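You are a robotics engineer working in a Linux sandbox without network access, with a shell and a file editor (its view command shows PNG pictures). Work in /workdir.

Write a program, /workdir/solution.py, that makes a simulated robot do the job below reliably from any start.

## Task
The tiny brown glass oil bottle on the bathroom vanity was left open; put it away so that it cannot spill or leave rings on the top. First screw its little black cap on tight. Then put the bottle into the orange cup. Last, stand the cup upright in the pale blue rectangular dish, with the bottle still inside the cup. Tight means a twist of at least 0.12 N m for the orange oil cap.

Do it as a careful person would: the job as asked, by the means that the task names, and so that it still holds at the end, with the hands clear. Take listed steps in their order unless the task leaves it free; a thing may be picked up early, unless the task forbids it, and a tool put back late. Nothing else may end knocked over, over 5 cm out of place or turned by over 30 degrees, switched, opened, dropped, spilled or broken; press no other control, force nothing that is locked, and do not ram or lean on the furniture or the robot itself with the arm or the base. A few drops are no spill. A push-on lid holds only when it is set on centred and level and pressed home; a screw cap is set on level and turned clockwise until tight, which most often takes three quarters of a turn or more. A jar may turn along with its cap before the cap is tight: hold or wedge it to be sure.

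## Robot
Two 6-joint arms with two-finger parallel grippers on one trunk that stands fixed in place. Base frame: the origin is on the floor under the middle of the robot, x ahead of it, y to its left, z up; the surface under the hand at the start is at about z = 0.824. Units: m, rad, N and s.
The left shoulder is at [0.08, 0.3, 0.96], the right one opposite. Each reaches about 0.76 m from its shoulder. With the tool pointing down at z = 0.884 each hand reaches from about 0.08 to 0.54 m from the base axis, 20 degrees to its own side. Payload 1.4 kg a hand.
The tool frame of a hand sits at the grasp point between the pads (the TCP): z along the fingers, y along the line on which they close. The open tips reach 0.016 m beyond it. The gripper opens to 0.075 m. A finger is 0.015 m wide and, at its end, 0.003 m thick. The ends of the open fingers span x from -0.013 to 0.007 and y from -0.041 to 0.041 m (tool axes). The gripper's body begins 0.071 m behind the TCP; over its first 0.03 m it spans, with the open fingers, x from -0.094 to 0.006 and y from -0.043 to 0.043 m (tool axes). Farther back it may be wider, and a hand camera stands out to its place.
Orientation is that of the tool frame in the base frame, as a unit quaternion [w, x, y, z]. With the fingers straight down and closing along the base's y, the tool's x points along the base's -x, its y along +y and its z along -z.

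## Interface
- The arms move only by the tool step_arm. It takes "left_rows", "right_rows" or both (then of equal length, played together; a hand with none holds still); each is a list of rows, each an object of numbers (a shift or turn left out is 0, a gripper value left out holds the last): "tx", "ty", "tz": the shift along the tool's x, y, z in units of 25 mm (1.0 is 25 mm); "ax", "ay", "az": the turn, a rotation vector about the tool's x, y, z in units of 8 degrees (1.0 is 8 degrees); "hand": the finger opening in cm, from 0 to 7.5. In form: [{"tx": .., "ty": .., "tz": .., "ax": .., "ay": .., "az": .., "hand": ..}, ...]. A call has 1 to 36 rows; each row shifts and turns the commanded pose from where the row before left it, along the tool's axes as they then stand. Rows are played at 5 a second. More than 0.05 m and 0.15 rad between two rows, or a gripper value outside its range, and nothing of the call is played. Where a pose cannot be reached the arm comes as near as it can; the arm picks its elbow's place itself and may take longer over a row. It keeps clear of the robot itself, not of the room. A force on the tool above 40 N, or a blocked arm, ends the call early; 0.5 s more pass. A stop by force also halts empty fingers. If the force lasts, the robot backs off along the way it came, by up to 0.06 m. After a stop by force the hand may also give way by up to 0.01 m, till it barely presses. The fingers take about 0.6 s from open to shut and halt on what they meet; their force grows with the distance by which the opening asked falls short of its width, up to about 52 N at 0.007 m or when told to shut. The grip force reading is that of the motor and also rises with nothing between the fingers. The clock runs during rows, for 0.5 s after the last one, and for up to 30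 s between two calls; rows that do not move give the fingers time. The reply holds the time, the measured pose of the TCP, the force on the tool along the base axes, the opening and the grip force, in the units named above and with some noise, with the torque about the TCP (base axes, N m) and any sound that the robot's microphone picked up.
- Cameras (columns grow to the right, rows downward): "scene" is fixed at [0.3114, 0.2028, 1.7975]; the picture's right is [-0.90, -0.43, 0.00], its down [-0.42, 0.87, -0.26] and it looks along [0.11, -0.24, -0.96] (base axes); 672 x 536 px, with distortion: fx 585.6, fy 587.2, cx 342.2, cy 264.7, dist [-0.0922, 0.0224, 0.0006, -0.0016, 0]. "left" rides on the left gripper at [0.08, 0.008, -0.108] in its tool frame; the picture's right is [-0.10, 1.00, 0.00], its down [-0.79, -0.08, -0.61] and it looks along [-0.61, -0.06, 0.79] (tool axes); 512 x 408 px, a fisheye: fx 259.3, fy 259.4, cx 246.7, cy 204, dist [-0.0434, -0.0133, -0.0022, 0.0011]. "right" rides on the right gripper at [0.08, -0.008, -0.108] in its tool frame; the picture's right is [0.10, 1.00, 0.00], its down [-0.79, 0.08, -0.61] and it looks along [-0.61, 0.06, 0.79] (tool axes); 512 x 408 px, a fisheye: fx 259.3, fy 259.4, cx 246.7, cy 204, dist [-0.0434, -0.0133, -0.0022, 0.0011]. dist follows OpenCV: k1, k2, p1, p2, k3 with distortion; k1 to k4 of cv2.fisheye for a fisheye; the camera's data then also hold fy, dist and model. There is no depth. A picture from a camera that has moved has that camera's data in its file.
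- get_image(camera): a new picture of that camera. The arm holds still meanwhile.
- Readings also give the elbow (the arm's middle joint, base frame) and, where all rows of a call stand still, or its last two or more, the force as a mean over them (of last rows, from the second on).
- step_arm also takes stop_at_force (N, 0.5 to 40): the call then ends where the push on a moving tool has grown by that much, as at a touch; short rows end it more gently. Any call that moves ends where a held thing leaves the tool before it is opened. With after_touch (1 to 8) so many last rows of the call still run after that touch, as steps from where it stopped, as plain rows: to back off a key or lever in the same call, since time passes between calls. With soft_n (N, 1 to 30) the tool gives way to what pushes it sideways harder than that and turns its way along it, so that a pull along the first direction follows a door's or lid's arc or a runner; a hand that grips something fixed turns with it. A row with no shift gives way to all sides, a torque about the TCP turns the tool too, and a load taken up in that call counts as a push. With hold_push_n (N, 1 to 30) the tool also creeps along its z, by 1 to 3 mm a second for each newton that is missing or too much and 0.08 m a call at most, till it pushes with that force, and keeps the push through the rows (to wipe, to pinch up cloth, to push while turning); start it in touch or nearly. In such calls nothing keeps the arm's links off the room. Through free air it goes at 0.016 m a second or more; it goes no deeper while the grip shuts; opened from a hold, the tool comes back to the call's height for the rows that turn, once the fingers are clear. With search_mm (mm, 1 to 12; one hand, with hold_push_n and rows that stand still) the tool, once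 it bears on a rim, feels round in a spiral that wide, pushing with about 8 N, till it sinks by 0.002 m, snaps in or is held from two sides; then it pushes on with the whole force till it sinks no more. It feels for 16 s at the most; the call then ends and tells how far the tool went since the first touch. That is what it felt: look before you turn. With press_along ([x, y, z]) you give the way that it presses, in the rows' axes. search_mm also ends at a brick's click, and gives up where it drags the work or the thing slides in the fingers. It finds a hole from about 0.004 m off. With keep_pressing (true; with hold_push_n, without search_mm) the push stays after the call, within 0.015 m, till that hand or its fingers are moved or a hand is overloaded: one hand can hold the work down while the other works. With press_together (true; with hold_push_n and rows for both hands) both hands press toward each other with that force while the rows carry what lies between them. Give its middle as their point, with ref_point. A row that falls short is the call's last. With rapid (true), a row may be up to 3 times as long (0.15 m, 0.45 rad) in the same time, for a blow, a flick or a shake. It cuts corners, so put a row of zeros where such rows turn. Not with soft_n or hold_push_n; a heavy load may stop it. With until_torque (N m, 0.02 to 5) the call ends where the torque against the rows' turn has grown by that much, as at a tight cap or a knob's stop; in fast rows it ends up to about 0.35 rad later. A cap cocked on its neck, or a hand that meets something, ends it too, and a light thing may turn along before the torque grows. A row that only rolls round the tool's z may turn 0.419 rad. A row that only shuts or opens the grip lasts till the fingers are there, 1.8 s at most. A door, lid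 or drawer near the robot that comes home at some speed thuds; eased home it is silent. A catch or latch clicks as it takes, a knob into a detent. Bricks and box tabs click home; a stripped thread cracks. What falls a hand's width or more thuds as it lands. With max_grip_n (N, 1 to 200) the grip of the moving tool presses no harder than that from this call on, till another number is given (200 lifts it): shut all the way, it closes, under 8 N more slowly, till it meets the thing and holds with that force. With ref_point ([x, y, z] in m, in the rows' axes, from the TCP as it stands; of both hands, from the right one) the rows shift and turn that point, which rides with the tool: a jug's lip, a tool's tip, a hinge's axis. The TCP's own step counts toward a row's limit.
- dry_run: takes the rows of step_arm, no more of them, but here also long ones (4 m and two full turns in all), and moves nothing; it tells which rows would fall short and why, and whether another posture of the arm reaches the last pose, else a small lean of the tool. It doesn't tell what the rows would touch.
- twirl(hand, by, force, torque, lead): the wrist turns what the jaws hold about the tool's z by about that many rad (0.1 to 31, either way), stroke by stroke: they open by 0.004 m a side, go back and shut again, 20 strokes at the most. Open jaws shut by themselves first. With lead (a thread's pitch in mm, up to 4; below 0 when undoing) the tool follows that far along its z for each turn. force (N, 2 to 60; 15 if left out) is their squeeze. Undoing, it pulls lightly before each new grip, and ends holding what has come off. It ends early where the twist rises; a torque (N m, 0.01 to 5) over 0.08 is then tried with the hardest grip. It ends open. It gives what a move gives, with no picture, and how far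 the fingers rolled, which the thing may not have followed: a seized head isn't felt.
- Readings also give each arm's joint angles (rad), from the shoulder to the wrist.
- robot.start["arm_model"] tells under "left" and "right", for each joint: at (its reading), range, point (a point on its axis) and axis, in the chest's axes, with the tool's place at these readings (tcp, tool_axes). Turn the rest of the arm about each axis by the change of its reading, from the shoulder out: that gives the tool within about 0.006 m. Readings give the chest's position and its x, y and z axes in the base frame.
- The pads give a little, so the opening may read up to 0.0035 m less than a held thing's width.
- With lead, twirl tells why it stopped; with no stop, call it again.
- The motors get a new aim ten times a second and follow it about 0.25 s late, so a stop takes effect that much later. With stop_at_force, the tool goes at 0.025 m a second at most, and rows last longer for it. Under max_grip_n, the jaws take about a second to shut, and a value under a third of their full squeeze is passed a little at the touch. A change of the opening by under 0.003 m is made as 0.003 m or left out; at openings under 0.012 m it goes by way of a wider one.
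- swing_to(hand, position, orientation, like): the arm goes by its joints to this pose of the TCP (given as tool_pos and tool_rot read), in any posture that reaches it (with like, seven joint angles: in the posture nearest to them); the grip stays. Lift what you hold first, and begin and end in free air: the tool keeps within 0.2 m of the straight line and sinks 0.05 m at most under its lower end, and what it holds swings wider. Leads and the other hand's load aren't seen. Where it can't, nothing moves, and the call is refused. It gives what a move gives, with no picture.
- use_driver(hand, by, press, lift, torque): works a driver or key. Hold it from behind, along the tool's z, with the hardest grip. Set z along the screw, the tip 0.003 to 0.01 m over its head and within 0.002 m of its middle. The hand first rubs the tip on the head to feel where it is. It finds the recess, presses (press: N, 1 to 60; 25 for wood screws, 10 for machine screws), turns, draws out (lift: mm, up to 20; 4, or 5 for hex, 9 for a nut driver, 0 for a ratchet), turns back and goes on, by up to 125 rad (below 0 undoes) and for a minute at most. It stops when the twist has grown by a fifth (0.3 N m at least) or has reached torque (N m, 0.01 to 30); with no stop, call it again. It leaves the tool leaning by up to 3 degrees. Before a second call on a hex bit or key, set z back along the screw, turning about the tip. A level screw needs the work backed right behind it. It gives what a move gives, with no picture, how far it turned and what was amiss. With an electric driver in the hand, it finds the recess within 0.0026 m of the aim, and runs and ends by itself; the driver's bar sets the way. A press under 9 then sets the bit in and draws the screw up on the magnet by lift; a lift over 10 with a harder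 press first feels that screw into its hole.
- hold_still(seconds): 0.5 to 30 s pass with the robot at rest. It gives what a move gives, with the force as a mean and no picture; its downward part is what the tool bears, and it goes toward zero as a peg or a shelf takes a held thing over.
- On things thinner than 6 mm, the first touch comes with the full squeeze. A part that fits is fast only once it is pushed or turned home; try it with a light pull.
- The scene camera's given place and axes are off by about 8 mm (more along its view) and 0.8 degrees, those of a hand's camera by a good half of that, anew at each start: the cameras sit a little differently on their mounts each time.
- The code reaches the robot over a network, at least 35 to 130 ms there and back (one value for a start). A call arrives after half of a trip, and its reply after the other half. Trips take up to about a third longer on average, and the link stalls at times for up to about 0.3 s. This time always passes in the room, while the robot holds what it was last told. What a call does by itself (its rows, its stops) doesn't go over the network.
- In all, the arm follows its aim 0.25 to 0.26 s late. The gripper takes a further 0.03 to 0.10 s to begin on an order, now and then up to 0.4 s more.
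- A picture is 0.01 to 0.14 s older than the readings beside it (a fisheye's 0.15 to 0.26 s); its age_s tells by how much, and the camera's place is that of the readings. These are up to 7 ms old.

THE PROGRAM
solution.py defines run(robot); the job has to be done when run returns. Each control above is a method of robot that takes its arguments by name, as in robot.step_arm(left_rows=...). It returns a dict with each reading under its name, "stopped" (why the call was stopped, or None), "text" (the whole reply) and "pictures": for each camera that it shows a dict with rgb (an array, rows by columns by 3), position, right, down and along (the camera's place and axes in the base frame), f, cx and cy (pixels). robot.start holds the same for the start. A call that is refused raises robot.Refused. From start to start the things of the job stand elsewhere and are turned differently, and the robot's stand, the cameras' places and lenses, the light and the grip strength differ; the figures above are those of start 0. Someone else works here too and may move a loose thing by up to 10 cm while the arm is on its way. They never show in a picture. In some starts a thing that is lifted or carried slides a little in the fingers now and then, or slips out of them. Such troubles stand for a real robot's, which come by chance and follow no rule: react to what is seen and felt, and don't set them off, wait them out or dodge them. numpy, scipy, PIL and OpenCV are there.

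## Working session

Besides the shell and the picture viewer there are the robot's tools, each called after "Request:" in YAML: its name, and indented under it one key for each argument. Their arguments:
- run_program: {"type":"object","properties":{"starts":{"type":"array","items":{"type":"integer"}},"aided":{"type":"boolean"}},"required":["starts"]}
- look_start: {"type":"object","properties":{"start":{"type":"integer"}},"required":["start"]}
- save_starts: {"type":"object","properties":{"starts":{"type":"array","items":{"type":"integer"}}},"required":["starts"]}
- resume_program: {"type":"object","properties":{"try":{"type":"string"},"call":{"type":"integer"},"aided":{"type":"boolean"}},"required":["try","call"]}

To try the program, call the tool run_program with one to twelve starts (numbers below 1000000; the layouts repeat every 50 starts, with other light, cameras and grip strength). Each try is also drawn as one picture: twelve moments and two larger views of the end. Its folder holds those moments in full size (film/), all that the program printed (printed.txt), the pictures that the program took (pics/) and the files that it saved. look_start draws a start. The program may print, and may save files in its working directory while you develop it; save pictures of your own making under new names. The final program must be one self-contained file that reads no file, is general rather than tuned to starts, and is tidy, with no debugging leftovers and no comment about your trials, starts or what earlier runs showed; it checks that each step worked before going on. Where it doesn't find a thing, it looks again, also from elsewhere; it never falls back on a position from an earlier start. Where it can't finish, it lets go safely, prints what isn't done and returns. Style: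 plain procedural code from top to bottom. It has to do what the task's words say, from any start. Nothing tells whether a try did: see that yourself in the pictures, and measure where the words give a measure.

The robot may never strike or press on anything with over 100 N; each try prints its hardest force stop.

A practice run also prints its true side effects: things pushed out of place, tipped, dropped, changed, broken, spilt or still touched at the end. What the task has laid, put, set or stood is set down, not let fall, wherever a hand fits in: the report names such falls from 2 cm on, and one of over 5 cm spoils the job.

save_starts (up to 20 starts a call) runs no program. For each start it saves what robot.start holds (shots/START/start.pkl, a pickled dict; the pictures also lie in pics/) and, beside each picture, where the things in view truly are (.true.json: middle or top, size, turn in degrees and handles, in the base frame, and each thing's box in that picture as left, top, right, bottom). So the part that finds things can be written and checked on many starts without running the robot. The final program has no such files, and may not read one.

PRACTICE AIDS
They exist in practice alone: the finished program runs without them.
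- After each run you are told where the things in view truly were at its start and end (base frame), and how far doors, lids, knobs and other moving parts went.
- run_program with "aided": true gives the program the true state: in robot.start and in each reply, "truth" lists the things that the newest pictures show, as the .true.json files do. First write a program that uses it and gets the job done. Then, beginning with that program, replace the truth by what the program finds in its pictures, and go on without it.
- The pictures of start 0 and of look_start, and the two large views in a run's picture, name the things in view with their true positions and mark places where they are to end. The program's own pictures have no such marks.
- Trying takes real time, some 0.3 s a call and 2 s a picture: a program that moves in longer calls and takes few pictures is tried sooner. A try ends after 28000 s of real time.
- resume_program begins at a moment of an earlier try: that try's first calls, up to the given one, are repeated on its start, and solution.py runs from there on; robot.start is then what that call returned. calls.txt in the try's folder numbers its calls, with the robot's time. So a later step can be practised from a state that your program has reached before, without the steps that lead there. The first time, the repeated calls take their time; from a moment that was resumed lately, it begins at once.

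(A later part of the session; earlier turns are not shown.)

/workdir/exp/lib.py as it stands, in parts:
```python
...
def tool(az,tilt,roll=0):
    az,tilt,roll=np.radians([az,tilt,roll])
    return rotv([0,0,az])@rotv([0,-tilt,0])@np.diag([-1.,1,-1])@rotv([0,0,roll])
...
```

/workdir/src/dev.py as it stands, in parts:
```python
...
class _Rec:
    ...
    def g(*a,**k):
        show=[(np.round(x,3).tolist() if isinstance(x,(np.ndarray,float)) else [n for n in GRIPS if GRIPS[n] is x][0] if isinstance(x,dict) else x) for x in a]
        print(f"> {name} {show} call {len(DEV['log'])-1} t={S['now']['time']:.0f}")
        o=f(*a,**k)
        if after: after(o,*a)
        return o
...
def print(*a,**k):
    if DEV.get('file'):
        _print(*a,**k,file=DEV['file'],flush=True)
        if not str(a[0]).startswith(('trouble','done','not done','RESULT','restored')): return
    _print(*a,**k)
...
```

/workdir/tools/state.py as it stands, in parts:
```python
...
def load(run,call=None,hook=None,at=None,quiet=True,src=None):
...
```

```bash
cd /workdir && cat src/c_move.py src/d_look.py src/dev.py
```

```text
# ---------------------------------------------------------------- moving

class Trouble(Exception):
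    """A step did not go as planned."""


def take_reply(reply):
    S["now"] = reply
    for hand in HANDS:
        S["read"][hand] = read_pose(hand)
        note_posture(hand)
    return reply


def play(hand, rows, **options):
    """Plays these rows. Tells why they ended early, if they did."""
    for i in range(0, len(rows), 36):
        reply = take_reply(S["robot"].step_arm(**{hand + "_rows": rows[i:i + 36]}, **options))
        if reply["stopped"] or "out of reach" in reply["text"]:
            S["aim"][hand] = read_pose(hand)
            return reply["stopped"] or "out of reach"
    return None


def command(hand, aims, step=0.025, swing=0.12, **options):
    """Leads the commanded pose through these aims, by so much a row at the most."""
    rows, start = [], S["aim"][hand]
    for aim in aims:
        d = difference(aim, start)
        n = int(max(np.linalg.norm(d[:3]) / step, np.linalg.norm(d[3:]) / swing)) + 1
        for i in range(n):
            R = between(start, aim, i / n)[1]
            numbers = np.r_[d[:3] @ R / 0.025, d[3:] @ R / (8 * DEG)] / n
            rows.append(dict(zip(("tx", "ty", "tz", "ax", "ay", "az"), map(float, numbers))))
        start = aim
    S["aim"][hand] = start
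    return play(hand, rows, **options)


def go(hand, *poses, **options):
    """Moves the tool through these true poses."""
    stop = command(hand, [as_read(hand, pose) for pose in poses], **options)
    if stop:
        raise Trouble(f"the {hand} hand was stopped on its way ({stop})")


TREMOR = np.array([16, 28, -28, 28, 28, 14]) * 1e-3


def ease(hand, shift, twist=0 * UP):
    """Shifts and turns the command with a fading tremor, which frees the joints from their friction."""
    tool, points, axes = chain(hand, read_joints(hand))
    tremor = np.vstack([np.cross(axes, tool[0] - points).T, axes.T]) @ TREMOR
    start, aims = S["aim"][hand], []
    for i in range(1, 15):
        d = np.r_[shift, twist] * min(1, i / 5) + tremor * (1 - i / 14) * (-1) ** i
        aims.append((start[0] + d[:3], turn(d[3:]) @ start[1]))
    stop = command(hand, aims, step=0.048, swing=0.148)
    S["stance"][hand]["side"] = np.zeros(6)
    if stop:
        raise Trouble(f"the {hand} hand was stopped ({stop})")


def settle(hand, pose, within=1.2 * MM, tries=4):
    """Eases the tool on through free air until it truly is at this pose."""
    pushed = np.zeros(3)
    for _ in range(tries):
        error = difference(pose, tool_pose(hand))
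        if np.linalg.norm(error[:3] * [1, 1, 0.6]) < within and np.linalg.norm(error[3:]) < 1.2 * DEG:
            break
        S["stance"][hand]["side"] = np.zeros(6)
        error = difference(as_read(hand, pose), S["aim"][hand])
        ease(hand, error[:3], error[3:])
        pushed += S["aim"][hand][0] - read_pose(hand)[0]
        if np.linalg.norm(pushed) > 0.022:
            raise Trouble(f"the {hand} hand is held up by something")
        S["aim"][hand] = between(S["aim"][hand], read_pose(hand), 0.7)


def set_fingers(hand, width, force=None):
    options = {} if force is None else {"max_grip_n": force}
    play(hand, [{"hand": float(np.clip(width, 0, 0.075) * 100)}, {}, {}], **options)


# ---------------------------------------------------------------- keeping clear

def spread_over(part, spacing):
    """A lattice of points through a part that has eight corners."""
    block = part.reshape(2, 2, 2, 3)
    for axis in range(3):
        low, high = block.take([0], axis), block.take([1], axis)
        steps = np.linspace(0, 1, int(np.linalg.norm(high - low, axis=-1).max() / spacing) + 2)
        block = np.concatenate([low + (high - low) * t for t in steps], axis)
    return block


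@functools.lru_cache
def hand_model(width_mm):
    """Points that fill the hand at this opening, points along its edges and its parts' faces, in tool axes."""
    parts, edges = hand_shape(width_mm * MM), []
    for part in parts:
        block = spread_over(part, 0.005)
        ends = sum((i == 0) | (i == i.max()) for i in np.indices(block.shape[:3]))
        edges.append(block[ends > 1])
    return {"fill": np.vstack([spread_over(part, 0.012).reshape(-1, 3) for part in parts]), "edges": np.vstack(edges),
            "faces": np.array([ConvexHull(part).equations for part in parts])}


def least_gap(beyond):
    """The least distance to a convex body, given how far each point lies beyond each of its faces."""
    return (np.linalg.norm(np.maximum(beyond, 0), axis=1) + np.minimum(beyond.max(1), 0)).min()


def gap_to_things(points, ignore=()):
    gaps = [least_gap(np.abs(apply(inverse(S["dish"]), points)) - DISH)] if S["dish"] and "dish" not in ignore else []
    for name in S["known"] - set(ignore):
        v = points - place_of(name)
        gaps.append(least_gap(np.c_[np.hypot(v[:, 0], v[:, 1]) - radius(name), v[:, 2] - height(name)]))
    return min(gaps + [1.0])


def gap_between_hands(first, second):
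    """The distance between two hands, each given by its pose and opening."""
    gaps = [0.05]
    for (pose, width), (other, other_width) in ((first, second), (second, first)):
        points = apply(compose(inverse(other), pose), hand_model(round(width / MM))["edges"])
        points = points[(np.abs(points - [0, 0, -0.09]) < [0.14, 0.1, 0.14]).all(1)]
        if len(points):
            faces = hand_model(round(other_width / MM))["faces"]
            gaps.append((faces[..., :3] @ points.T + faces[..., 3:]).max(1).min())
    return min(gaps)


def clearance(hand, pose, width, ignore=(), partner=None):
    """How near the hand, at this pose and opening, comes to the vanity, the things and the other hand."""
    fill, other = hand_model(round(width / MM))["fill"], HANDS[hand == "left"]
    held = [name for name in S["holder"] if S["holder"][name] == hand]
    load = [apply(local_pose(name), S["shape"][name][0][::2]) for name in held]
    gap = gap_to_things(apply(pose, np.vstack([fill, *load])), [*ignore, *held])
    if S["vanity"]:
        behind_tips = apply(compose(inverse(S["vanity"]), pose), fill[fill[:, 2] < -0.02])
        gap = min(gap, least_gap(behind_tips * [-1, -1, 1]))
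    return min(gap, gap_between_hands((pose, width), partner or (tool_pose(other), opening(other))))


def passable(hand, path, ignore):
    """Whether the hand can follow this path and keep its distance from everything."""
    width = opening(hand)
    needed = min([0.015] + [clearance(hand, pose, width, ignore) - 2 * MM for pose in (path[0], path[-1])])
    for a, b in zip(path, path[1:]):
        d = difference(b, a)
        n = int(max(np.linalg.norm(d[:3]) / 0.015, np.linalg.norm(d[3:]) / 0.12)) + 1
        for i in range(1, n):
            pose = between(a, b, i / n)
            if clearance(hand, pose, width, ignore) < needed or i % 2 == 0 and not reachable(hand, pose):
                return False
    return all(reachable(hand, pose) for pose in path[1:-1])


def parked(hand):
    side = 1 if hand == "left" else -1
    return np.array([0.29 + 0.04 * side, 0.29 * side, TOP + 0.16]), leaning(-side * 10 * DEG, 20 * DEG)


def travel(hand, goal, ignore=(), least=0.0, **options):
    """Moves the hand to goal by a free way, with its TCP at least so high over the top in between."""
    start = tool_pose(hand)
    aside = parked(hand)[0], leaning(azimuth_of(parked(hand)), tilt_of(start))
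    for via in ([], [aside if hand in S["grip"] else parked(hand)]):
        for level in [least] + [level for level in (0.07, 0.1, 0.13, 0.16, 0.2) if level > least]:
            over_start, over_goal = ([shifted(pose, UP * (TOP + level - pose[0][2]))] if pose[0][2] < TOP + level else []
                                     for pose in (start, goal))
            path = [start, *over_start, *via, *over_goal, goal]
            if passable(hand, path, ignore):
                return go(hand, *path[1:], **options)
    raise Trouble(f"the {hand} hand has no free way")


# ---------------------------------------------------------------- looking

def look(camera):
    """Corrects the belief by a new picture and seeks what is missing.

    Gives the things that it shows in their places, and those that it shows to have been moved.
    """
    view = take_view(camera)
    if camera == "scene" and not S["vanity"]:
        find_vanity(view)
    found, moved = study(view), set()
    for name in ("cup", "bottle", "cap"):
        if name in S["loose"] and not found.get(name) and (name in found or name not in S["known"]):
            old = place_of(name) if name in S["known"] else None
            S["known"].discard(name)
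            place, score = search(view, name, old) if name != "cap" or "bottle" in S["known"] else (None, 0)
            if score > 0.6 and (old is None or flat_distance(place, old) > 4 * MM):
                stand_at(name, place, 0.03)
                found[name] = refine(view, name)
                moved.add(name)
            elif old is not None:
                S["known"].add(name)
    if camera == "scene" and find_dish(view):
        moved.add("dish")
    return {name for name in found if found[name]}, moved


def refine(view, name):
    """Fits one newly found thing to the picture."""
    x, P, fits = fit_outlines(view, [name], {name: slopes(lambda x: seen_from(view, name, x))})
    if fits[name][0] < LEAST_FIT[name]:
        S["known"].discard(name)
        return False
    S["x"], S["P"] = x, (P + P.T) / 2
    return True


def view_from(hand, target, swing, tilt, distance):
    """Looks at a point with a hand's camera, from so far round from the line to the shoulder."""
    axes = leaning(bearing(target - shoulder(hand)) + swing * DEG, tilt * DEG)
    sight = axes @ turn([0, -0.4, 0]) @ UP
    for extra in (0, 0.03, 0.06, 0.1):
        pose = target - sight * (distance + extra) - axes @ S["mount"][hand][0], axes
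        if reachable(hand, pose) and clearance(hand, pose, opening(hand)) > 0.035 and pose[0][2] > TOP + 0.08:
            travel(hand, pose)
            return look(hand)[0]
    return set()


def park(hand):
    if np.linalg.norm(tool_pose(hand)[0] - parked(hand)[0]) > 0.02:
        travel(hand, parked(hand))


def locate(*names):
    """Makes sure that these things are found, looking from above and then along the top with the hands."""
    free = [hand for hand in HANDS if hand not in S["holder"].values()]
    for hand in free:
        park(hand)
    S["known"] -= S["loose"].intersection(names) - look("scene")[0]
    for hand, along, swing, tilt in [("left", 0.45, 0, 25), ("left", 0.2, 0, 25), ("right", 0.12, 0, 20),
                                     ("left", 0.45, -25, 45), ("left", 0.25, 25, 45), ("right", 0.25, -20, 45)]:
        if hand in free and not S["known"].issuperset(names):
            view_from(hand, apply(S["vanity"], np.array([0.06, along, 0.02])), swing, tilt, 0.28)
            park(hand)
    for name in names:
        if name not in S["known"]:
            raise Trouble(f"the {name} is not to be seen standing on the top")


def survey():
    """Finds the things and looks at them from several sides, which also shows how far the arms are off."""
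    for hand in HANDS:
        go(hand, shifted(tool_pose(hand), UP * 0.09), parked(hand))
    locate("cup", "bottle")
    for hand, views in (("left", [("cup", 0, 25, 0.25), ("bottle", -8, 20, 0.24), ("cup", -15, 50, 0.24)]),
                        ("right", [("bottle", 0, 15, 0.22), ("bottle", -20, 40, 0.24), ("bottle", 8, 45, 0.2)])):
        for name, swing, tilt, distance in views:
            if name in S["known"]:
                view_from(hand, place_of(name) + UP * 0.03, swing, tilt, distance)
        park(hand)
    view = take_view("scene")
    find_vanity(view)
    S["dish"] = None
    find_dish(view)




# ======== DEV ONLY
import pickle as _pk, time as _time, traceback as _tb
np.set_printoptions(precision=2,suppress=True,linewidth=220)
DEV={'log':[],'truth':{},'n':0,'save':True}
TN={'orange oil cap':'cap','orange oil bottle':'bottle','orange cup':'cup','soap dish':'dish'}
class _Rec:
    def __init__(s,r): s.r=r; s.start=r.start; s.Refused=r.Refused; DEV['log']=[('start',{},r.start)]; DEV['truth']={}; DEV['n']=0; DEV['stops']=0; s.note(r.start)
    def note(s,r):
        for t in r.get('truth',[]) or []:
            if t['name'] in TN: DEV['truth'][TN[t['name']]]=t
    def __getattr__(s,name):
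        def f(**k):
            r=getattr(s.r,name)(**k); s.note(r)
            if 'truth' in r: r=dict(r,truth=[t for t in r['truth'] if t['name'] in TN])
            DEV['log'].append((name,k,r))
            if name!='dry_run':
                ex=[l for l in r.get('text','').split('\n') if not l.startswith(('time','left_','right_','chest','taken','left joints allow','right joints allow'))]
                if r.get('stopped') or ex: print('   !!',len(DEV['log'])-1,name,ex)
            return r
        return f
def overlay(view,sc=2):
    im=cv2.resize(np.asarray(view['rgb'])[...,::-1].copy(),None,fx=sc,fy=sc,interpolation=cv2.INTER_CUBIC)
    for name in (['fingers'] if view['camera'] in HANDS else [])+sorted(S['known']):
        cam=seen_from(view,name); px=project(view,cam,outline_of(view,name,cam)[0]); vis=sample(clear_pixels(view,name),px)
        for u,v in zip(px,vis):
            x,y=((u+.5)*sc-.5).round().astype(int)
            if 0<=x<im.shape[1] and 0<=y<im.shape[0]: im[y,x]=(0,255,0) if v else (255,0,255)
    return im
_fit=fit_outlines
def fit_outlines(view,names,J):
    o=_fit(view,names,J); view.setdefault('fits',{}).update(o[2]); return o
def terr(name):
    t=DEV['truth'].get(name)
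    if not t or name not in S['known']: return ''
    p,R=thing_pose(name); c=p+R[:,2]*{'cap':.008,'bottle':.0295,'cup':.0425}[name]
    return f"{name}{((c-t['centre'])*1e3).round(1)}t{np.degrees(np.arccos(R[2,2])):.0f}/{t['tilt']}"
_study=study
def study(view):
    t=_time.process_time(); o=_study(view); DEV['n']+=1
    print(f" pic{DEV['n']} {view['camera']}",' '.join(f"{k}:{v[0]:.2f}/{v[1]:.2f}"+('' if o.get(k) else '!') for k,v in view.get('fits',{}).items()),'|',' '.join(terr(n) for n in SHAPES),f'{_time.process_time()-t:.1f}s')
    if DEV['save']: cv2.imwrite(f"o{DEV['n']:03d}.jpg",overlay(view),[cv2.IMWRITE_JPEG_QUALITY,92])
    return o
_search=search
def search(view,name,near=None):
    o=_search(view,name,near); print('   search',view['camera'],name,None if o[0] is None else o[0]*1e3,round(o[1],2)); return o
def tr(tag=''):
    T=DEV['truth']; print('  T',tag,S['now']['time'],' '.join(f"{n}{[round(v*1e3) for v in T[n]['centre']]}y{T[n]['yaw']:.0f}t{T[n]['tilt']}" for n in('cap','bottle','cup') if n in T))
def st(h,tag=''):
    n=S['now']; print('  ',tag,h,'p',tool_pose(h)[0]*1e3,'lag',difference(S['aim'][h],read_pose(h))*np.r_[[1e3]*3,[57.3]*3],'F',n[h+'_wrist_force'],'T',n[h+'_ft_torque'],'w',n[h+'_width'],n[h+'_finger_force'])
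def _trace(name,after=None):
    f=globals()[name]
    def g(*a,**k):
        show=[(np.round(x,3).tolist() if isinstance(x,(np.ndarray,float)) else [n for n in GRIPS if GRIPS[n] is x][0] if isinstance(x,dict) else x) for x in a]
        print(f"> {name} {show} call {len(DEV['log'])-1} t={S['now']['time']:.0f}")
        o=f(*a,**k)
        if after: after(o,*a)
        return o
    globals()[name]=g
def rel(tag=''):
    r=cap_from_neck(); T=DEV['truth']; b=thing_pose('bottle'); c=thing_pose('cap')
    if 'cap' in T and 'bottle' in T: print('  ',tag,'rel',(r*1e3).round(1),'centres',((apply(c,UP*.008)-apply(b,UP*.0295))*1e3).round(1),'TRUE',(np.array(T['cap']['centre'])-T['bottle']['centre'])*1e3,T['cap']['tilt'],T['bottle']['tilt'],S['now']['left_wrist_force'])
_ease=ease
def ease(hand,shift,twist=0*UP):
    _ease(hand,shift,twist)
    if S['holder']['cap']=='left' and S['holder']['bottle'] and np.linalg.norm(cap_from_neck())<.03: rel('ease %.1f'%(shift[2]*1e3))
def _tw(o,*a):
    n=S['now']; T=DEV['truth']; print('     twist',o,'turned %.0f'%(S['turned']/DEG),*[f"{k} y{T[k]['yaw']} t{T[k]['tilt']} {T[k]['centre']}" for k in('cap','bottle') if k in T],[r[2]['left_ft_torque'][2] for r in DEV['log'][-2:-1]],[r[2]['right_ft_torque'][2] for r in DEV['log'][-2:-1]])
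for _n in('survey','put_cap_on','tighten_cap','put_bottle_in_cup','put_cup_in_dish','let_go','shift_thing','move_cup_aside','seat_cap','carry','locate'): _trace(_n)
_trace('grasp',lambda o,h,*a:(st(h),tr())); _trace('lower',lambda o,h,*a:(st(h),tr())); _trace('release',lambda o,*a:tr()); _trace('twist_cap',_tw)
_trace('hold_bottle',lambda o,*a:print('   turning',o and [np.round(np.array(v)/DEG) for v in o]))
_run=run
_print=print
def print(*a,**k):
    if DEV.get('file'):
        _print(*a,**k,file=DEV['file'],flush=True)
        if not str(a[0]).startswith(('trouble','done','not done','RESULT','restored')): return
    _print(*a,**k)
def run(robot):
    if DEV['save']: DEV['file']=open('dev.txt','w')
    try: _run(_Rec(robot))
    finally: _pk.dump(DEV['log'],open('log.pkl','wb'))
```

```bash
cd /workdir && cat src/e_job.py src/f_cap.py
```

```text
# ---------------------------------------------------------------- taking and setting down
# A grip: its height on the thing, its depth beyond the TCP, the opening before it, the width it should meet,
# its force, and the heights between which the thing stands out of the fingers.

GRIPS = {
    "cap": {"thing": "cap", "height": 14 * MM, "depth": 8 * MM, "open": 0.034, "width": 0.0182, "force": 35,
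            "bare": (-1, 2 * MM)},
    "waist": {"thing": "bottle", "height": 27 * MM, "depth": 5 * MM, "open": 0.054, "width": 0.027, "force": 35,
              "bare": (44 * MM, 1)},
    "body": {"thing": "bottle", "height": 19 * MM, "depth": 7 * MM, "open": 0.05, "width": 0.027, "force": 50,
             "bare": (44 * MM, 1)},
    "top": {"thing": "bottle", "height": 64 * MM, "depth": 8 * MM, "open": 0.03, "width": 0.0182, "force": 42,
            "bare": (-1, 48 * MM)},
    "cup": {"thing": "cup", "height": 68 * MM, "depth": 2 * MM, "open": 0.075, "width": 0.064, "force": 12},
}
CAP_TILTS = (30, 35, 40, 45, 50, 55)
WAIST_TILTS = (40, 30, 50, 20)
TOP_TILTS = (25, 30, 35, 40, 45, 50)
CUP_TILTS = (45, 50, 55, 60, 40, 65, 30)
LOW = 0.012


def grip_pose(grip, place, azimuth, tilt):
    return tool_at(place + UP * grip["height"], leaning(azimuth, tilt), grip["depth"])


def way_in(grip, azimuth):
    """Where the hand looks from before it closes in, and where it stops on the way, from the grip's pose."""
    if grip is GRIPS["cup"]:
        return [UP * 0.03 - heading(azimuth) * 0.06, UP * 0.008 - heading(azimuth) * 0.035]
    return [UP * 0.07, UP * 0.03] if grip["width"] > 0.02 else [UP * 0.05, UP * 0.018]


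def room_for(hand, grip, place, azimuth, tilt, offsets=(), ignore=(), partner=None):
    """The clearance of a grip on a thing at this place, also at these offsets from it; negative if out of reach."""
    poses = [shifted(grip_pose(grip, place, azimuth, tilt), offset) for offset in [0 * UP, *offsets]]
    if not all(reachable(hand, pose) for pose in poses[::-1]):
        return -1.0
    return min(clearance(hand, pose, grip["open"], (grip["thing"], *ignore), partner) for pose in poses)


def best_azimuth(hand, grip, place, tilt, lift, taking=True, ignore=()):
    """The best side from which to grip a thing at this place and lift it so far, as merit and azimuth."""
    radial = bearing(place - shoulder(hand))
    best = (-1.0, radial)
    for swing in sorted(np.arange(-60, 61, 10) * DEG, key=abs):
        cost = 0.008 * abs(swing)
        if 0.025 - cost > best[0]:
            offsets = (way_in(grip, radial + swing) if taking else []) + [UP * lift]
            gap = room_for(hand, grip, place, radial + swing, tilt, offsets, ignore)
            if gap > 0.008:
                best = max(best, (min(gap, 0.025) - cost, radial + swing))
    return best


def plan_carry(hands, grip, goal, lift, tilts, ignore=()):
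    """The hand, tilt and first azimuth that suit both taking a thing and bringing it down at goal, or None."""
    plans = []
    for hand in hands:
        for rank, tilt in enumerate(np.array(tilts) * DEG):
            first, azimuth = best_azimuth(hand, grip, place_of(grip["thing"]), tilt, lift)
            second = first if goal is None or first == -1 else best_azimuth(hand, grip, goal, tilt, lift, False, ignore)[0]
            if second > -1:
                plans.append((min(first, second) - 0.001 * rank, hand, tilt, azimuth))
                if min(first, second) > 0.02:
                    break
    return max(plans)[1:] if plans else None


def take_up(hand, grip):
    """The thing now rides with the hand, whose fingers have drawn it to their middle."""
    name = grip["thing"]
    S["loose"].discard(name)
    S["grip"][hand], S["taken_from"][name] = grip, (place_of(name), azimuth_of(tool_pose(hand)))
    hand_over(name, hand)
    loosen(name, [0.7 * MM, 4 * MM, 0.7 * MM, 2 * DEG, 1 * DEG, 2 * DEG])
    foot, axes = local_pose(name)
    J = slopes(lambda x: local_pose(name, x))
    lean = np.cross(axes[:, 2], [0, 1, 0]) @ J[3:]
    learn(np.array([J[1] + grip["height"] * lean, lean]),
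          -np.array([foot[1] + grip["height"] * axes[1, 2], axes[1, 2]]), [0.3 * MM, 0.4 * DEG])


def allow_sliding(name, by, tipping):
    """Lets the next picture move a held thing along the pads and tip it about the grip."""
    s, foot = S["slot"][name], local_pose(name)[0]
    pivot = UP * S["grip"][S["holder"][name]]["depth"]
    ways = np.array([[by, 0, 0, 0, 0, 0], [0, 0, by, 0, 0, 0],
                     np.r_[np.cross([0, 1, 0], foot - pivot), 0, 1, 0] * tipping])
    S["P"][s, s] += ways.T @ ways


def holds(hand, grip):
    return abs(opening(hand) - grip["width"]) < (0.008 if grip is GRIPS["cup"] else 0.003)


def grasp(hand, grip, azimuth, tilt):
    """Closes in on a thing under the eye of the hand's camera and grips it."""
    name = grip["thing"]
    far, near = way_in(grip, azimuth)
    set_fingers(hand, grip["open"])
    travel(hand, shifted(grip_pose(grip, place_of(name), azimuth, tilt), far))
    seen, moved = look(hand)
    if moved or look("scene")[1]:
        raise Trouble("something has been moved")
    if name not in seen:
        raise Trouble(f"the {name} is not where it was")
    for offset, step in ((near, 0.01), (0 * UP, 0.005)):
        pose = shifted(grip_pose(grip, place_of(name), azimuth, tilt), offset)
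        go(hand, pose, step=step)
        settle(hand, pose, 2 * MM, 2)
        if look(hand)[1]:
            go(hand, shifted(pose, far - offset), step=0.008)
            raise Trouble("something has been moved")
    settle(hand, grip_pose(grip, place_of(name), azimuth, tilt), (2.5 if grip is GRIPS["cup"] else 1.3) * MM, 2)
    set_fingers(hand, 0, grip["force"])
    take_up(hand, grip)
    if not holds(hand, grip):
        raise Trouble(f"the fingers did not close on the {name}")


def bringing(name, place, azimuth, axis=UP):
    """The pose of the hand that holds a thing which puts it on this place, along this axis."""
    foot, axes = thing_pose(name)
    pose = turned_about(tool_pose(S["holder"][name]), foot, np.cross(axes[:, 2], axis))
    swing = (azimuth - azimuth_of(pose) + np.pi) % (2 * np.pi) - np.pi
    return shifted(turned_about(pose, foot, axis * swing), place - foot)


def check_load(hand, doubt=1.0):
    """Makes sure that the hand still holds its thing, and sees how that now sits in the fingers."""
    grip = S["grip"][hand]
    if not holds(hand, grip):
        raise Trouble(f"the {grip['thing']} has slipped out")
    allow_sliding(grip["thing"], 3 * MM * doubt, 4 * DEG * doubt)
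    return look(hand)


def pick_up(hands, grip, goal, lift, tilts, ignore=()):
    """Grips a thing in a way that also suits its goal. Gives the hand that has it."""
    plan = plan_carry(hands, grip, goal, lift, tilts, ignore)
    if not plan:
        raise Trouble(f"no hand can take the {grip['thing']} where it has to go")
    hand, tilt, azimuth = plan
    grasp(hand, grip, azimuth, tilt)
    return hand


def raise_to(hand, lift):
    """Lifts what the hand holds straight up, until its foot is so high over the top."""
    missing = TOP + lift - place_of(S["grip"][hand]["thing"])[2]
    if missing > 0.003:
        go(hand, shifted(tool_pose(hand), UP * missing), step=0.008)


def carry(hand, place, lift, ignore=()):
    """Carries what the hand holds, upright and so high over the top, to this place."""
    grip = S["grip"][hand]
    raise_to(hand, lift)
    check_load(hand)
    azimuth = best_azimuth(hand, grip, place, tilt_of(tool_pose(hand)), lift, False, ignore)[1]
    travel(hand, bringing(grip["thing"], np.r_[place[:2], TOP + lift], azimuth), step=0.012, swing=0.06)
    check_load(hand, 0.2 if "cup" in ignore else 1.0)


def lower(hand, place):
    """Lowers what the hand holds onto this place until it stands."""
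    name, azimuth = S["grip"][hand]["thing"], azimuth_of(tool_pose(hand))
    go(hand, bringing(name, place + UP * 0.008, azimuth), step=0.006)
    settle(hand, bringing(name, place + UP * 0.006, azimuth), 2 * MM, 2)
    ease(hand, -UP * (place_of(name)[2] - place[2] + 0.003))
    if place_of(name)[2] > place[2] + 0.006:
        raise Trouble(f"the {name} does not come down")


def release(hand, floor=TOP):
    """Opens the fingers on a thing that stands, and draws the hand back."""
    grip, pose = S["grip"].pop(hand), tool_pose(hand)
    place = place_of(grip["thing"])
    set_fingers(hand, grip["open"])
    stand_at(grip["thing"], place, 3 * MM, floor)
    S["loose"].add(grip["thing"])
    go(hand, *[shifted(pose, offset) for offset in way_in(grip, azimuth_of(pose))[::-1]], step=0.008)


def shift_thing(grip, goal, tilts):
    """Stands a thing elsewhere on the top, keeping it just above the top on the way."""
    hand = pick_up(HANDS, grip, goal, LOW, tilts)
    carry(hand, goal, LOW)
    lower(hand, goal)
    release(hand)
    look(hand)
    park(hand)


def front_places(name, depths):
    """Places along the top's front, the nearest to this thing first, and the gap that it would have there."""
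    places = apply(S["vanity"], grid(depths, np.arange(0.05, 0.42, 0.02))).reshape(-1, 3)
    return [(place, gap_to_things(place[None], [name]) - radius(name))
            for place in sorted(places, key=lambda place: flat_distance(place, place_of(name)))]


def move_cup_aside():
    start = place_of("cup")
    places = [(min(gap, 0.065) - 0.1 * flat_distance(place, start), place) for place, gap in front_places("cup", [0.045])
              if flat_distance(place, start) > 0.025]
    shift_thing(GRIPS["cup"], max(places, key=lambda entry: entry[0])[1], CUP_TILTS)


# ---------------------------------------------------------------- capping the bottle
# The right hand holds the bottle low and nearly level, with its camera hanging off the vanity's edge.
# The left hand works above it, from the side.

def turning_range(place, holder, tilt, first):
    """The longest run of azimuths, clockwise from first, at which the left hand can have the cap on the neck."""
    runs = [[]]
    for azimuth in azimuth_of(holder[0]) + np.arange(first, -136, -7.5) * DEG:
        if room_for("left", GRIPS["top"], place, azimuth, tilt, [UP * 0.035], ["cap"], holder) > 0.006:
            runs[-1].append(azimuth)
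        else:
            runs.append([])
    return max(runs, key=len)[:9]


def plan_turning(place, holder, cap_tilt):
    """The azimuths for setting the cap on, and the tilt and azimuths for the strokes that tighten it, or None."""
    setting = turning_range(place, holder, cap_tilt, -90)
    if len(setting) > 1:
        for tilt in np.array([20, 25, 30, 40]) * DEG:
            stroke = turning_range(place, holder, tilt, -45)
            if len(stroke) > 4:
                return setting[:4], tilt, stroke
    return None


def plan_hold(place, cap_tilt, least_room):
    """The azimuth and tilt at which the right hand holds a bottle at this place for capping, or None."""
    body, options = GRIPS["body"], []
    for azimuth in bearing(S["vanity"][1][:, 0]) + np.arange(25, 76, 5) * DEG:
        for tilt in (88 * DEG, 85 * DEG):
            room = room_for("right", body, place, azimuth, tilt, way_in(body, azimuth))
            if room > least_room:
                options.append((azimuth, tilt))
                break
    for azimuth, tilt in options[::-1]:
        if plan_turning(place, (grip_pose(body, place, azimuth, tilt), body["width"]), cap_tilt):
            return azimuth, tilt
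    return None


def hold_bottle(cap_tilt):
    """Has the right hand hold the bottle, after bringing that to the front if need be."""
    plan = plan_hold(place_of("bottle"), cap_tilt, 0.009)
    if not plan:
        places = [place for depth in (0.035, 0.026, 0.02) for place, gap in front_places("bottle", [depth]) if gap > 0.02]
        goal = next((place for place in places if plan_hold(place, cap_tilt, 0.012)), None)
        if goal is None:
            move_cup_aside()
            raise Trouble("there was no room to hold the bottle")
        shift_thing(GRIPS["waist"], goal, WAIST_TILTS)
        plan = plan_hold(place_of("bottle"), cap_tilt, 0.007)
    if not plan:
        raise Trouble("the bottle cannot be held where it stands")
    grasp("right", GRIPS["body"], *plan)
    look("right")
    return plan_turning(place_of("bottle"), (grip_pose(GRIPS["body"], place_of("bottle"), *plan), opening("right")), cap_tilt)


def cap_from_neck():
    """Where the cap's mouth is from the top of the neck."""
    return place_of("cap") - apply(thing_pose("bottle"), UP * NECK_TOP)


def seat_cap(azimuth):
    """Brings the cap over the neck under both hands' cameras and lets it down; where it meets the rim, tries beside it."""
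    def hovering(offset):
        bottle = thing_pose("bottle")
        return bringing("cap", apply(bottle, UP * NECK_TOP) + offset, azimuth, bottle[1][:, 2])

    travel("left", hovering(UP * 0.035), least=0.11, step=0.018)
    check_load("left")
    offsets = grid(*[np.arange(-5, 5.1, 0.25) * MM] * 2)
    odds = 1 / (1 + (np.linalg.norm(offsets, axis=-1) / (2 * MM)) ** 2) ** 2
    for peck in range(16):
        if peck % 4 == 0:
            settle("left", hovering(UP * 0.02), 2 * MM, 2)
            allow_sliding("bottle", 1 * MM, 1.5 * DEG)
            check_load("left")
            look("right")
        offset = offsets[np.unravel_index(np.argmax(gaussian_filter(odds, 3)), odds.shape)]
        settle("left", hovering(offset + UP * 0.005), 0.8 * MM)
        tried = cap_from_neck() * [1, 1, 0]
        ease("left", (offset - tried) / 2 - UP * (cap_from_neck()[2] + 0.0035))
        if cap_from_neck()[2] < -0.001:
            ease("left", -UP * 0.0045)
            if cap_from_neck()[2] < -0.0035:
                return
        odds *= 1 - 0.7 * np.exp(-(np.linalg.norm(offsets - (offset + tried) / 2, axis=-1) / (1.2 * MM)) ** 2)
        ease("left", UP * (TOP + NECK_TOP + 0.007 - tool_pose("left")[0][2] + (tool_pose("left")[0] - place_of("cap"))[2] + 0.003))
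    raise Trouble("the cap does not go over the neck")


def twist_cap(angle, limit):
    """Turns the cap clockwise while pressing it down, then opens the fingers. Tells whether the twist rose to limit."""
    start, (foot, axes) = tool_pose("left"), thing_pose("bottle")
    aims = [shifted(as_read("left", turned_about(start, foot, -axes[:, 2] * part)), -UP * 0.003)
            for part in np.linspace(0, angle, 5)[1:]]
    stop = command("left", aims, swing=0.05, until_torque=limit)
    twist = (S["now"]["left_ft_torque"][2] - S["now"]["right_ft_torque"][2]) / 2
    S["turned"] += azimuth_of(start) - azimuth_of(tool_pose("left"))
    set_fingers("left", GRIPS["top"]["open"])
    return "torque" in (stop or "") or twist > 0.24


def put_cap_on():
    locate("cup", "bottle", "cap")
    if not plan_carry(["left"], GRIPS["cap"], None, 0.11, CAP_TILTS):
        move_cup_aside()
        locate("cup", "bottle", "cap")
    plan = plan_carry(["left"], GRIPS["cap"], None, 0.11, CAP_TILTS)
    if not plan:
        raise Trouble("the cap is out of reach")
    _, tilt, azimuth = plan
    turning = hold_bottle(tilt)
    if not turning:
        raise Trouble("there is no room to turn the cap")
    grasp("left", GRIPS["cap"], azimuth, tilt)
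    raise_to("left", 0.02)
    check_load("left")
    setting = turning[0]
    seat_cap(setting[0])
    twist_cap(setting[0] - setting[-1], 0.15)
    del S["grip"]["left"]
    S["holder"]["cap"] = None
    S["known"].discard("cap")
    S["shape"]["bottle"] = SHAPES["bottle"][:1] + [SHAPES["cap"][0] + UP * CAP_SEAT]
    S["turning"] = turning


def tighten_cap():
    """Turns the cap stroke by stroke until three strokes in a row meet its stop."""
    top = GRIPS["top"]
    if "right" not in S["grip"]:
        locate("cup", "bottle")
        S["turning"] = hold_bottle(30 * DEG)
        set_fingers("left", top["open"])
        travel("left", shifted(grip_pose(top, place_of("bottle"), S["turning"][2][-1], S["turning"][1]), UP * 0.035))
        look("left")
    _, tilt, azimuths = S["turning"]
    stops = 0
    for _ in range(24):
        point = apply(thing_pose("bottle"), UP * top["height"])
        present = azimuth_of(tool_pose("left"))
        way = [tool_at(point, leaning(azimuth, tilt), top["depth"]) for azimuth in azimuths[::-1]
               if azimuth > present - 4 * DEG or azimuth == azimuths[0]]
        go("left", *way, swing=0.14)
        settle("left", way[-1])
        set_fingers("left", 0, top["force"])
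        if not (holds("left", top) and holds("right", GRIPS["body"])):
            raise Trouble("the fingers did not close on the cap")
        stops = stops + 1 if twist_cap(azimuths[0] - azimuths[-1], 0.25 if stops else 0.15) else 0
        if stops == 3:
            break
    go("left", shifted(tool_pose("left"), UP * 0.04), step=0.008)
    park("left")
    release("right")
    if stops < 3 or S["turned"] < 120 * DEG:
        raise Trouble("the cap does not run down its thread to the stop")
```

```bash
cd /workdir && cat src/g_run.py; cat tools/state.py; cat mk.sh; cat tools/plan0.py; cat /tmp/t.py
```

```text
# ---------------------------------------------------------------- putting it away

def room_in_cup(pose, width):
    """How near the fingers, at this pose and opening, come to the cup's wall from inside."""
    v = apply(pose, hand_model(round(width / MM))["edges"]) - place_of("cup")
    wall = CUP_MOUTH - 0.066 * np.maximum(height("cup") - v[:, 2], 0)
    return least_gap(np.c_[wall - np.hypot(v[:, 0], v[:, 1]), v[:, 2] - height("cup")])


def place_in_cup(azimuth):
    """The place on the cup's floor that leaves the most room for the fingers that hold the bottle."""
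    places = [place_of("cup") + UP * CUP_FLOOR + heading(azimuth) * ahead * MM for ahead in range(9)]
    return max(places, key=lambda place: room_in_cup(bringing("bottle", place, azimuth), GRIPS["top"]["open"]))


def bottle_shows_in_cup(view):
    """Whether something dark stands within the cup's rim, in a picture from above."""
    rim = place_of("cup") + lathe([(0.8 * CUP_MOUTH / MM, height("cup") / MM)])
    inside = paint(view, camera_pose(view), [rim]) > 0
    level = view["colour"].max(-1)[inside]
    return np.mean(level < 0.55 * np.percentile(level, 75)) > 0.04


def put_bottle_in_cup():
    locate("cup", "bottle")
    lift = height("cup") + 0.015
    hand = pick_up(HANDS, GRIPS["top"], place_of("cup") + UP * CUP_FLOOR, lift, TOP_TILTS, ["cup"])
    beside = place_of("cup") + unit(place_of("bottle") - place_of("cup")) * 0.08
    if flat_distance(place_of("bottle"), place_of("cup")) > 0.11 and on_ledge(beside):
        carry(hand, beside, LOW)
    for _ in range(3):
        carry(hand, place_of("cup"), lift, ["cup"])
        look("scene")
        seen, moved = look(hand)
        if "cup" in seen and flat_distance(place_of("bottle"), place_of("cup")) < 0.012:
            break
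    else:
        raise Trouble("the cup is not under the bottle")
    azimuth = azimuth_of(tool_pose(hand))
    settle(hand, bringing("bottle", place_of("cup") + UP * (lift - 0.005), azimuth), 2 * MM, 2)
    for level in (0.06, 0.03):
        pose = bringing("bottle", place_in_cup(azimuth) + UP * level, azimuth)
        go(hand, pose, step=0.005)
        settle(hand, pose, 2 * MM, 2)
    lower(hand, place_in_cup(azimuth))
    release(hand, TOP + CUP_FLOOR)
    S["known"].discard("bottle")
    S["loose"].discard("bottle")
    locate("cup")
    if not bottle_shows_in_cup(take_view("scene")):
        S["loose"].add("bottle")
        raise Trouble("the bottle is not in the cup")


def put_cup_in_dish():
    cup, lift = GRIPS["cup"], DISH[2] + 0.016
    locate("cup")
    if not S["dish"]:
        raise Trouble("the dish is not to be seen")
    halfway = next(place for place, gap in sorted(front_places("cup", [0.05]), key=lambda entry: flat_distance(entry[0], S["dish"][0]))
                   if gap > 0.03 and apply(inverse(S["vanity"]), place)[1] > 0.14)
    if not plan_carry(HANDS, cup, S["dish"][0] + UP * DISH_FLOOR, lift, CUP_TILTS):
        shift_thing(cup, halfway, CUP_TILTS)
    hand = pick_up(HANDS, cup, S["dish"][0] + UP * DISH_FLOOR, lift, CUP_TILTS)
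    if flat_distance(place_of("cup"), S["dish"][0]) > flat_distance(halfway, S["dish"][0]) + 0.03:
        carry(hand, halfway, LOW)
    for _ in range(3):
        look("scene")
        if flat_distance(place_of("cup"), S["dish"][0]) < 0.015:
            break
        carry(hand, S["dish"][0] + UP * DISH_FLOOR, lift)
    else:
        raise Trouble("the dish is not under the cup")
    lower(hand, S["dish"][0] + UP * DISH_FLOOR)
    release(hand, TOP + DISH_FLOOR)
    locate("cup")
    if np.any(np.abs(apply(inverse(S["dish"]), place_of("cup")))[:2] > DISH[:2] - 0.028):
        raise Trouble("the cup is not in the dish")
    if not bottle_shows_in_cup(take_view("scene")):
        raise Trouble("the bottle is not in the cup")


# ---------------------------------------------------------------- the job

def let_go(hand):
    """Stands what the hand holds back where it came from, and takes the hand out of the way."""
    grip = S["grip"].get(hand)
    if grip:
        name = grip["thing"]
        play(hand, [{}] * 4)
        if holds(hand, grip):
            home = S["taken_from"][name][0]
            if np.linalg.norm(place_of(name) - home) > 0.012 and grip is not GRIPS["body"]:
                raise_to(hand, 0.1)
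                carry(hand, home, 0.1)
                lower(hand, home)
            release(hand)
        else:
            del S["grip"][hand]
            S["holder"][name] = None
            S["known"].discard(name)
            S["loose"].add(name)
    if tool_pose(hand)[0][2] < TOP + 0.11:
        set_fingers(hand, max(opening(hand), grip["open"] if grip else 0.03))
        command(hand, [shifted(read_pose(hand), UP * 0.05)], step=0.008)
    park(hand)


def run(robot):
    begin(robot)
    steps = [("the things are not found", survey), ("the cap is not on the bottle", put_cap_on),
             ("the cap is not tight", tighten_cap), ("the bottle is not in the cup", put_bottle_in_cup),
             ("the cup is not in the dish", put_cup_in_dish)]
    for i, (_, step) in enumerate(steps):
        for attempt in range(5):
            try:
                step()
                break
            except (Trouble, robot.Refused) as trouble:
                print("trouble:", trouble)
                for hand in HANDS:
                    let_go(hand)
        else:
            print("not done:", "; ".join(missing for missing, _ in steps[i:]))
            return
    print("done: the capped bottle stands in the cup, and the cup in the dish")
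"""load(run, call): replays a run with its own program up to the given call; gives the program's globals. hook(g,i) is called before each call."""
import pickle,sys,os,io,contextlib
sys.path.insert(0,'/workdir/tools')
from replay import Replay
class Stop(BaseException): pass
def load(run,call=None,hook=None,at=None,quiet=True,src=None):
    src=src or open(f'/workdir/runs/{run}/solution.py').read()
    os.makedirs('/tmp/rp',exist_ok=True); os.chdir('/tmp/rp'); g={}; exec(src,g); g['DEV']['save']=False
    if quiet: g['print']=lambda *a,**k:None
    r=Replay(run); g['R']=r
    class W:
        Refused=Replay.Refused; start=r.start
        def __getattr__(s,name):
            def f(**k):
                if hook: hook(g,r.i+1,name,k)
                if call is not None and r.i>=call: raise Stop
                return getattr(r,name)(**k)
            return f
    if at:
        f0=g[at[0]]; n=[0]
        def stop(*a,**k):
            n[0]+=1
            if n[0]==at[1]: g['ARGS']=a; raise Stop
            return f0(*a,**k)
        g[at[0]]=stop
    try: g['_run'](g['_Rec'](W()))
    except (Stop,SystemExit): pass
    except Exception as e: print('ended',repr(e))
    if at: g[at[0]]=f0
    return g
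def dump(g,path):
    S=dict(g['S']); S.pop('robot'); S['rays']={}
    S['grip']={h:[n for n in g['GRIPS'] if g['GRIPS'][n] is v][0] for h,v in S['grip'].items()}
    pickle.dump((S,g.get('ARGS'),g['R'].i),open(path,'wb')); print(path,'call',g['R'].i)
#!/bin/sh
cd /workdir; cat src/a_base.py src/b_see.py src/c_move.py src/d_look.py src/e_job.py src/f_cap.py src/g_run.py "$@" src/dev.py > solution.py
import pickle,sys,json,time
exec(''.join(open('/workdir/src/'+f).read() for f in ('a_base.py','b_see.py','c_move.py','d_look.py','e_job.py','f_cap.py','g_run.py')))
np.set_printoptions(precision=1,suppress=True,linewidth=220)
TN={'orange oil cap':'cap','orange oil bottle':'bottle','orange cup':'cup','soap dish':'dish'}
class Fake:
    def __init__(s,k):
        s.start=pickle.load(open(f'/workdir/shots/{k}/start.pkl','rb')); s.truth={}
        for c in('scene','left','right'):
            for t in json.load(open(f'/workdir/shots/{k}/pics/000_{c}.true.json'))['things']:
                if t['name'] in TN: s.truth[TN[t['name']]]=t
    def get_image(s,camera): return s.start
def setup(k):
    r=Fake(k); begin(r); S['loose']={'cup','bottle','cap'}
    v=take_view('scene'); find_vanity(v)
    for n in('cup','bottle','cap'):
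        if n in r.truth: stand_at(n,r.truth[n]['centre'],.001)
    d=r.truth['dish']; S['dish']=(np.array([*d['centre'][:2],TOP]),turn(UP*d['yaw']*DEG))
    return r
def park_fake():
    for h in HANDS:
        p=parked(h); S['read'][h]=p; S['stance'][h]=posture(h,solve_joints(h,p),np.zeros(6))
def vf(p): return (apply(inverse(S['vanity']),p)[:2]*1e3).round()
exec(open('/workdir/tools/plan0.py').read())
for k in range(30):
    r=setup(k); park_fake(); t=time.time()
    if 'cap' not in S['known']: print(k,'no cap'); continue
    cp=plan_carry(['left'],GRIPS['cap'],None,.11,(30,35,40,45,50,55))
    ct=cp[1] if cp else 45*DEG
    b=place_of('bottle'); hp=plan_hold(b,ct,.009); out=''
    if hp:
        pt=plan_turning(b,(grip_pose(GRIPS['body'],b,*hp),.027),ct); out=f'hold {np.array(hp)/DEG} set {np.array(pt[0])[[0,-1]]/DEG} t {pt[1]/DEG:.0f} {np.array(pt[2])[[0,-1]]/DEG}'
    else:
        ok=[y for y in np.arange(.04,.3,.02) if gap_to_things(apply(S['vanity'],np.array([[.035,y,.01]])),['bottle'])>.03 and plan_hold(apply(S['vanity'],np.array([.035,y,0])),ct,.011)]
        out='drag to y '+str((np.array(ok)*1e3).round())
    print(k,'cor',(S['vanity'][0][:2]*1e3).round(),'b',vf(b),'cup',vf(place_of('cup')),'cap',vf(place_of('cap')),'dish',vf(S['dish'][0]),'| pick',cp and (np.array(cp[1:])/DEG).round(),out,f'{time.time()-t:.0f}s')
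```

```bash
cd /workdir && cat tools/fric2.py; cat tools/replay.py; cat > tools/stiff.py <<'E'
import sys; sys.path.insert(0,'/workdir/tools')
from state import *
import numpy as np
np.set_printoptions(precision=2,suppress=True,linewidth=200)
for run in sys.argv[1:]:
    D={'left':[],'right':[]}
    def hook(g,i,name,k):
        S=g['S']
        if not S or 'aim' not in S or name!='get_image': return
        for h in D:
            q=g['read_joints'](h); tool,pts,ax=g['chain'](h,q)
            J=np.vstack([np.cross(ax,tool[0]-pts).T,ax.T])
            d=g['difference'](S['aim'][h],g['read_pose'](h))
            D[h].append((np.linalg.solve(J,d),J.T@np.r_[S['now'][h+'_wrist_force'],S['now'][h+'_ft_torque']]))
    load(run,hook=hook)
    for h in D:
        a=np.array(D[h]); print(run,h,len(a))
        for j in range(6):
            x,y=a[:,0,j],a[:,1,j]; m=np.abs(x)<.05; c=np.polyfit(x[m],y[m],1); print('  j',j,'K %.1f b %.2f r %.2f sdq %.1f'%(-c[0],c[1],np.corrcoef(x[m],y[m])[0,1],x[m].std()*1e3))
E
timeout 550 python3 tools/stiff.py 017_start0 017_start3
```

```text
import pickle,sys,glob,numpy as np
exec(''.join(open('/workdir/src/'+f).read() for f in ('a_base.py','b_see.py')))
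np.set_printoptions(precision=0,suppress=True,linewidth=220)
class R: pass
def lags(run):
    L=pickle.load(open(run+'/log.pkl','rb')); r=R(); r.start=L[0][2]; begin(r)
    aim={h:read_pose(h) for h in HANDS}; out={h:[] for h in HANDS}
    for i,(name,k,rep) in enumerate(L):
        if name!='step_arm': continue
        before={h:read_joints(h) for h in HANDS}; S['now']=rep
        for h in HANDS:
            rows=k.get(h+'_rows')
            if not rows: continue
            for w in rows:
                p,M=aim[h]; aim[h]=p+M@np.array([w.get(a,0) for a in('tx','ty','tz')])*.025, M@turn(np.array([w.get(a,0) for a in('ax','ay','az')])*8*DEG)
            if rep['stopped'] or 'out of reach' in rep['text']: aim[h]=read_pose(h); continue
            if 'hand' in rows[0] or not rows[0]: continue
            q=read_joints(h); qa=solve_joints(h,aim[h],q); qr=solve_joints(h,read_pose(h),q)
            if qa is None or qr is None: continue
            tx=np.array([w['tx'] for w in rows]); kind=len(rows)>=14 and (np.diff(np.sign(np.diff(tx)))!=0).sum()>8
            out[h].append((i,kind,qa-qr,q-before[h]))
    return out
if __name__=='__main__':
  for run in sys.argv[1:]:
    out=lags(run)
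    for h in HANDS:
        pl=[(l,m) for i,k,l,m in out[h] if not k]; l=np.array([a for a,b in pl]); m=np.array([b for a,b in pl])
        pos=[np.median(l[m[:,j]>.03,j]) for j in range(6)]; neg=[np.median(l[m[:,j]<-.03,j]) for j in range(6)]
        e=np.array([l for i,k,l,m in out[h] if k][:8])
        print(run[5:],h[0],'half band',(np.array(pos)-neg)*500,'bias',(np.array(pos)+neg)*500,'after ease mean',e.mean(0)*1e3,'sd',e.std(0)*1e3)
"""python tools/replay.py RUN [solution.py] : feeds the logged replies of a run to a program (calls must come in the same order)."""
import pickle,sys,os
class Replay:
    class Refused(Exception): pass
    def __init__(s,run): s.log=pickle.load(open(f'/workdir/runs/{run}/log.pkl','rb')); s.start=s.log[0][2]; s.i=0
    def __getattr__(s,name):
        def f(**k):
            s.i+=1
            if s.i>=len(s.log): raise SystemExit('log ended')
            assert s.log[s.i][0]==name,(s.i,name,s.log[s.i][0]); return s.log[s.i][2]
        return f
if __name__=='__main__':
    src=open(sys.argv[2] if len(sys.argv)>2 else f'/workdir/runs/{sys.argv[1]}/solution.py').read()
    os.makedirs('/tmp/rp',exist_ok=True); os.chdir('/tmp/rp'); g={}; exec(src,g); g['run'](Replay(sys.argv[1]))
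017_start0 left 79
  j 0 K 46.8 b 0.07 r -0.40 sdq 2.1
  j 1 K -47.5 b 0.33 r 0.53 sdq 7.7
  j 2 K 144.2 b 0.06 r -0.77 sdq 7.4
  j 3 K -45.5 b 0.02 r 0.28 sdq 7.0
  j 4 K 6.3 b -0.04 r -0.24 sdq 4.0
  j 5 K 4.6 b 0.01 r -0.30 sdq 3.9
017_start0 right 79
  j 0 K 10.1 b -0.11 r -0.33 sdq 9.5
  j 1 K 8.6 b 0.05 r -0.22 sdq 11.3
  j 2 K 70.2 b -0.03 r -0.58 sdq 5.3
  j 3 K -4.7 b 0.05 r 0.13 sdq 11.1
  j 4 K -4.6 b 0.07 r 0.27 sdq 12.7
  j 5 K 0.2 b 0.03 r -0.05 sdq 13.9
017_start3 left 55
  j 0 K 13.1 b -0.06 r -0.27 sdq 6.3
  j 1 K -8.2 b 0.39 r 0.12 sdq 11.6
  j 2 K 100.3 b -0.31 r -0.48 sdq 7.3
  j 3 K 41.6 b 0.60 r -0.31 sdq 9.0
  j 4 K 16.3 b -0.01 r -0.31 sdq 2.3
  j 5 K 0.6 b -0.02 r -0.07 sdq 6.9
017_start3 right 55
  j 0 K 16.3 b -0.08 r -0.42 sdq 8.9
  j 1 K 4.6 b 0.22 r -0.12 sdq 15.0
  j 2 K 16.2 b 0.34 r -0.19 sdq 12.2
  j 3 K 11.5 b 0.16 r -0.14 sdq 9.2
  j 4 K -10.8 b 0.06 r 0.48 sdq 8.9
  j 5 K 2.0 b -0.00 r -0.46 sdq 19.1
```

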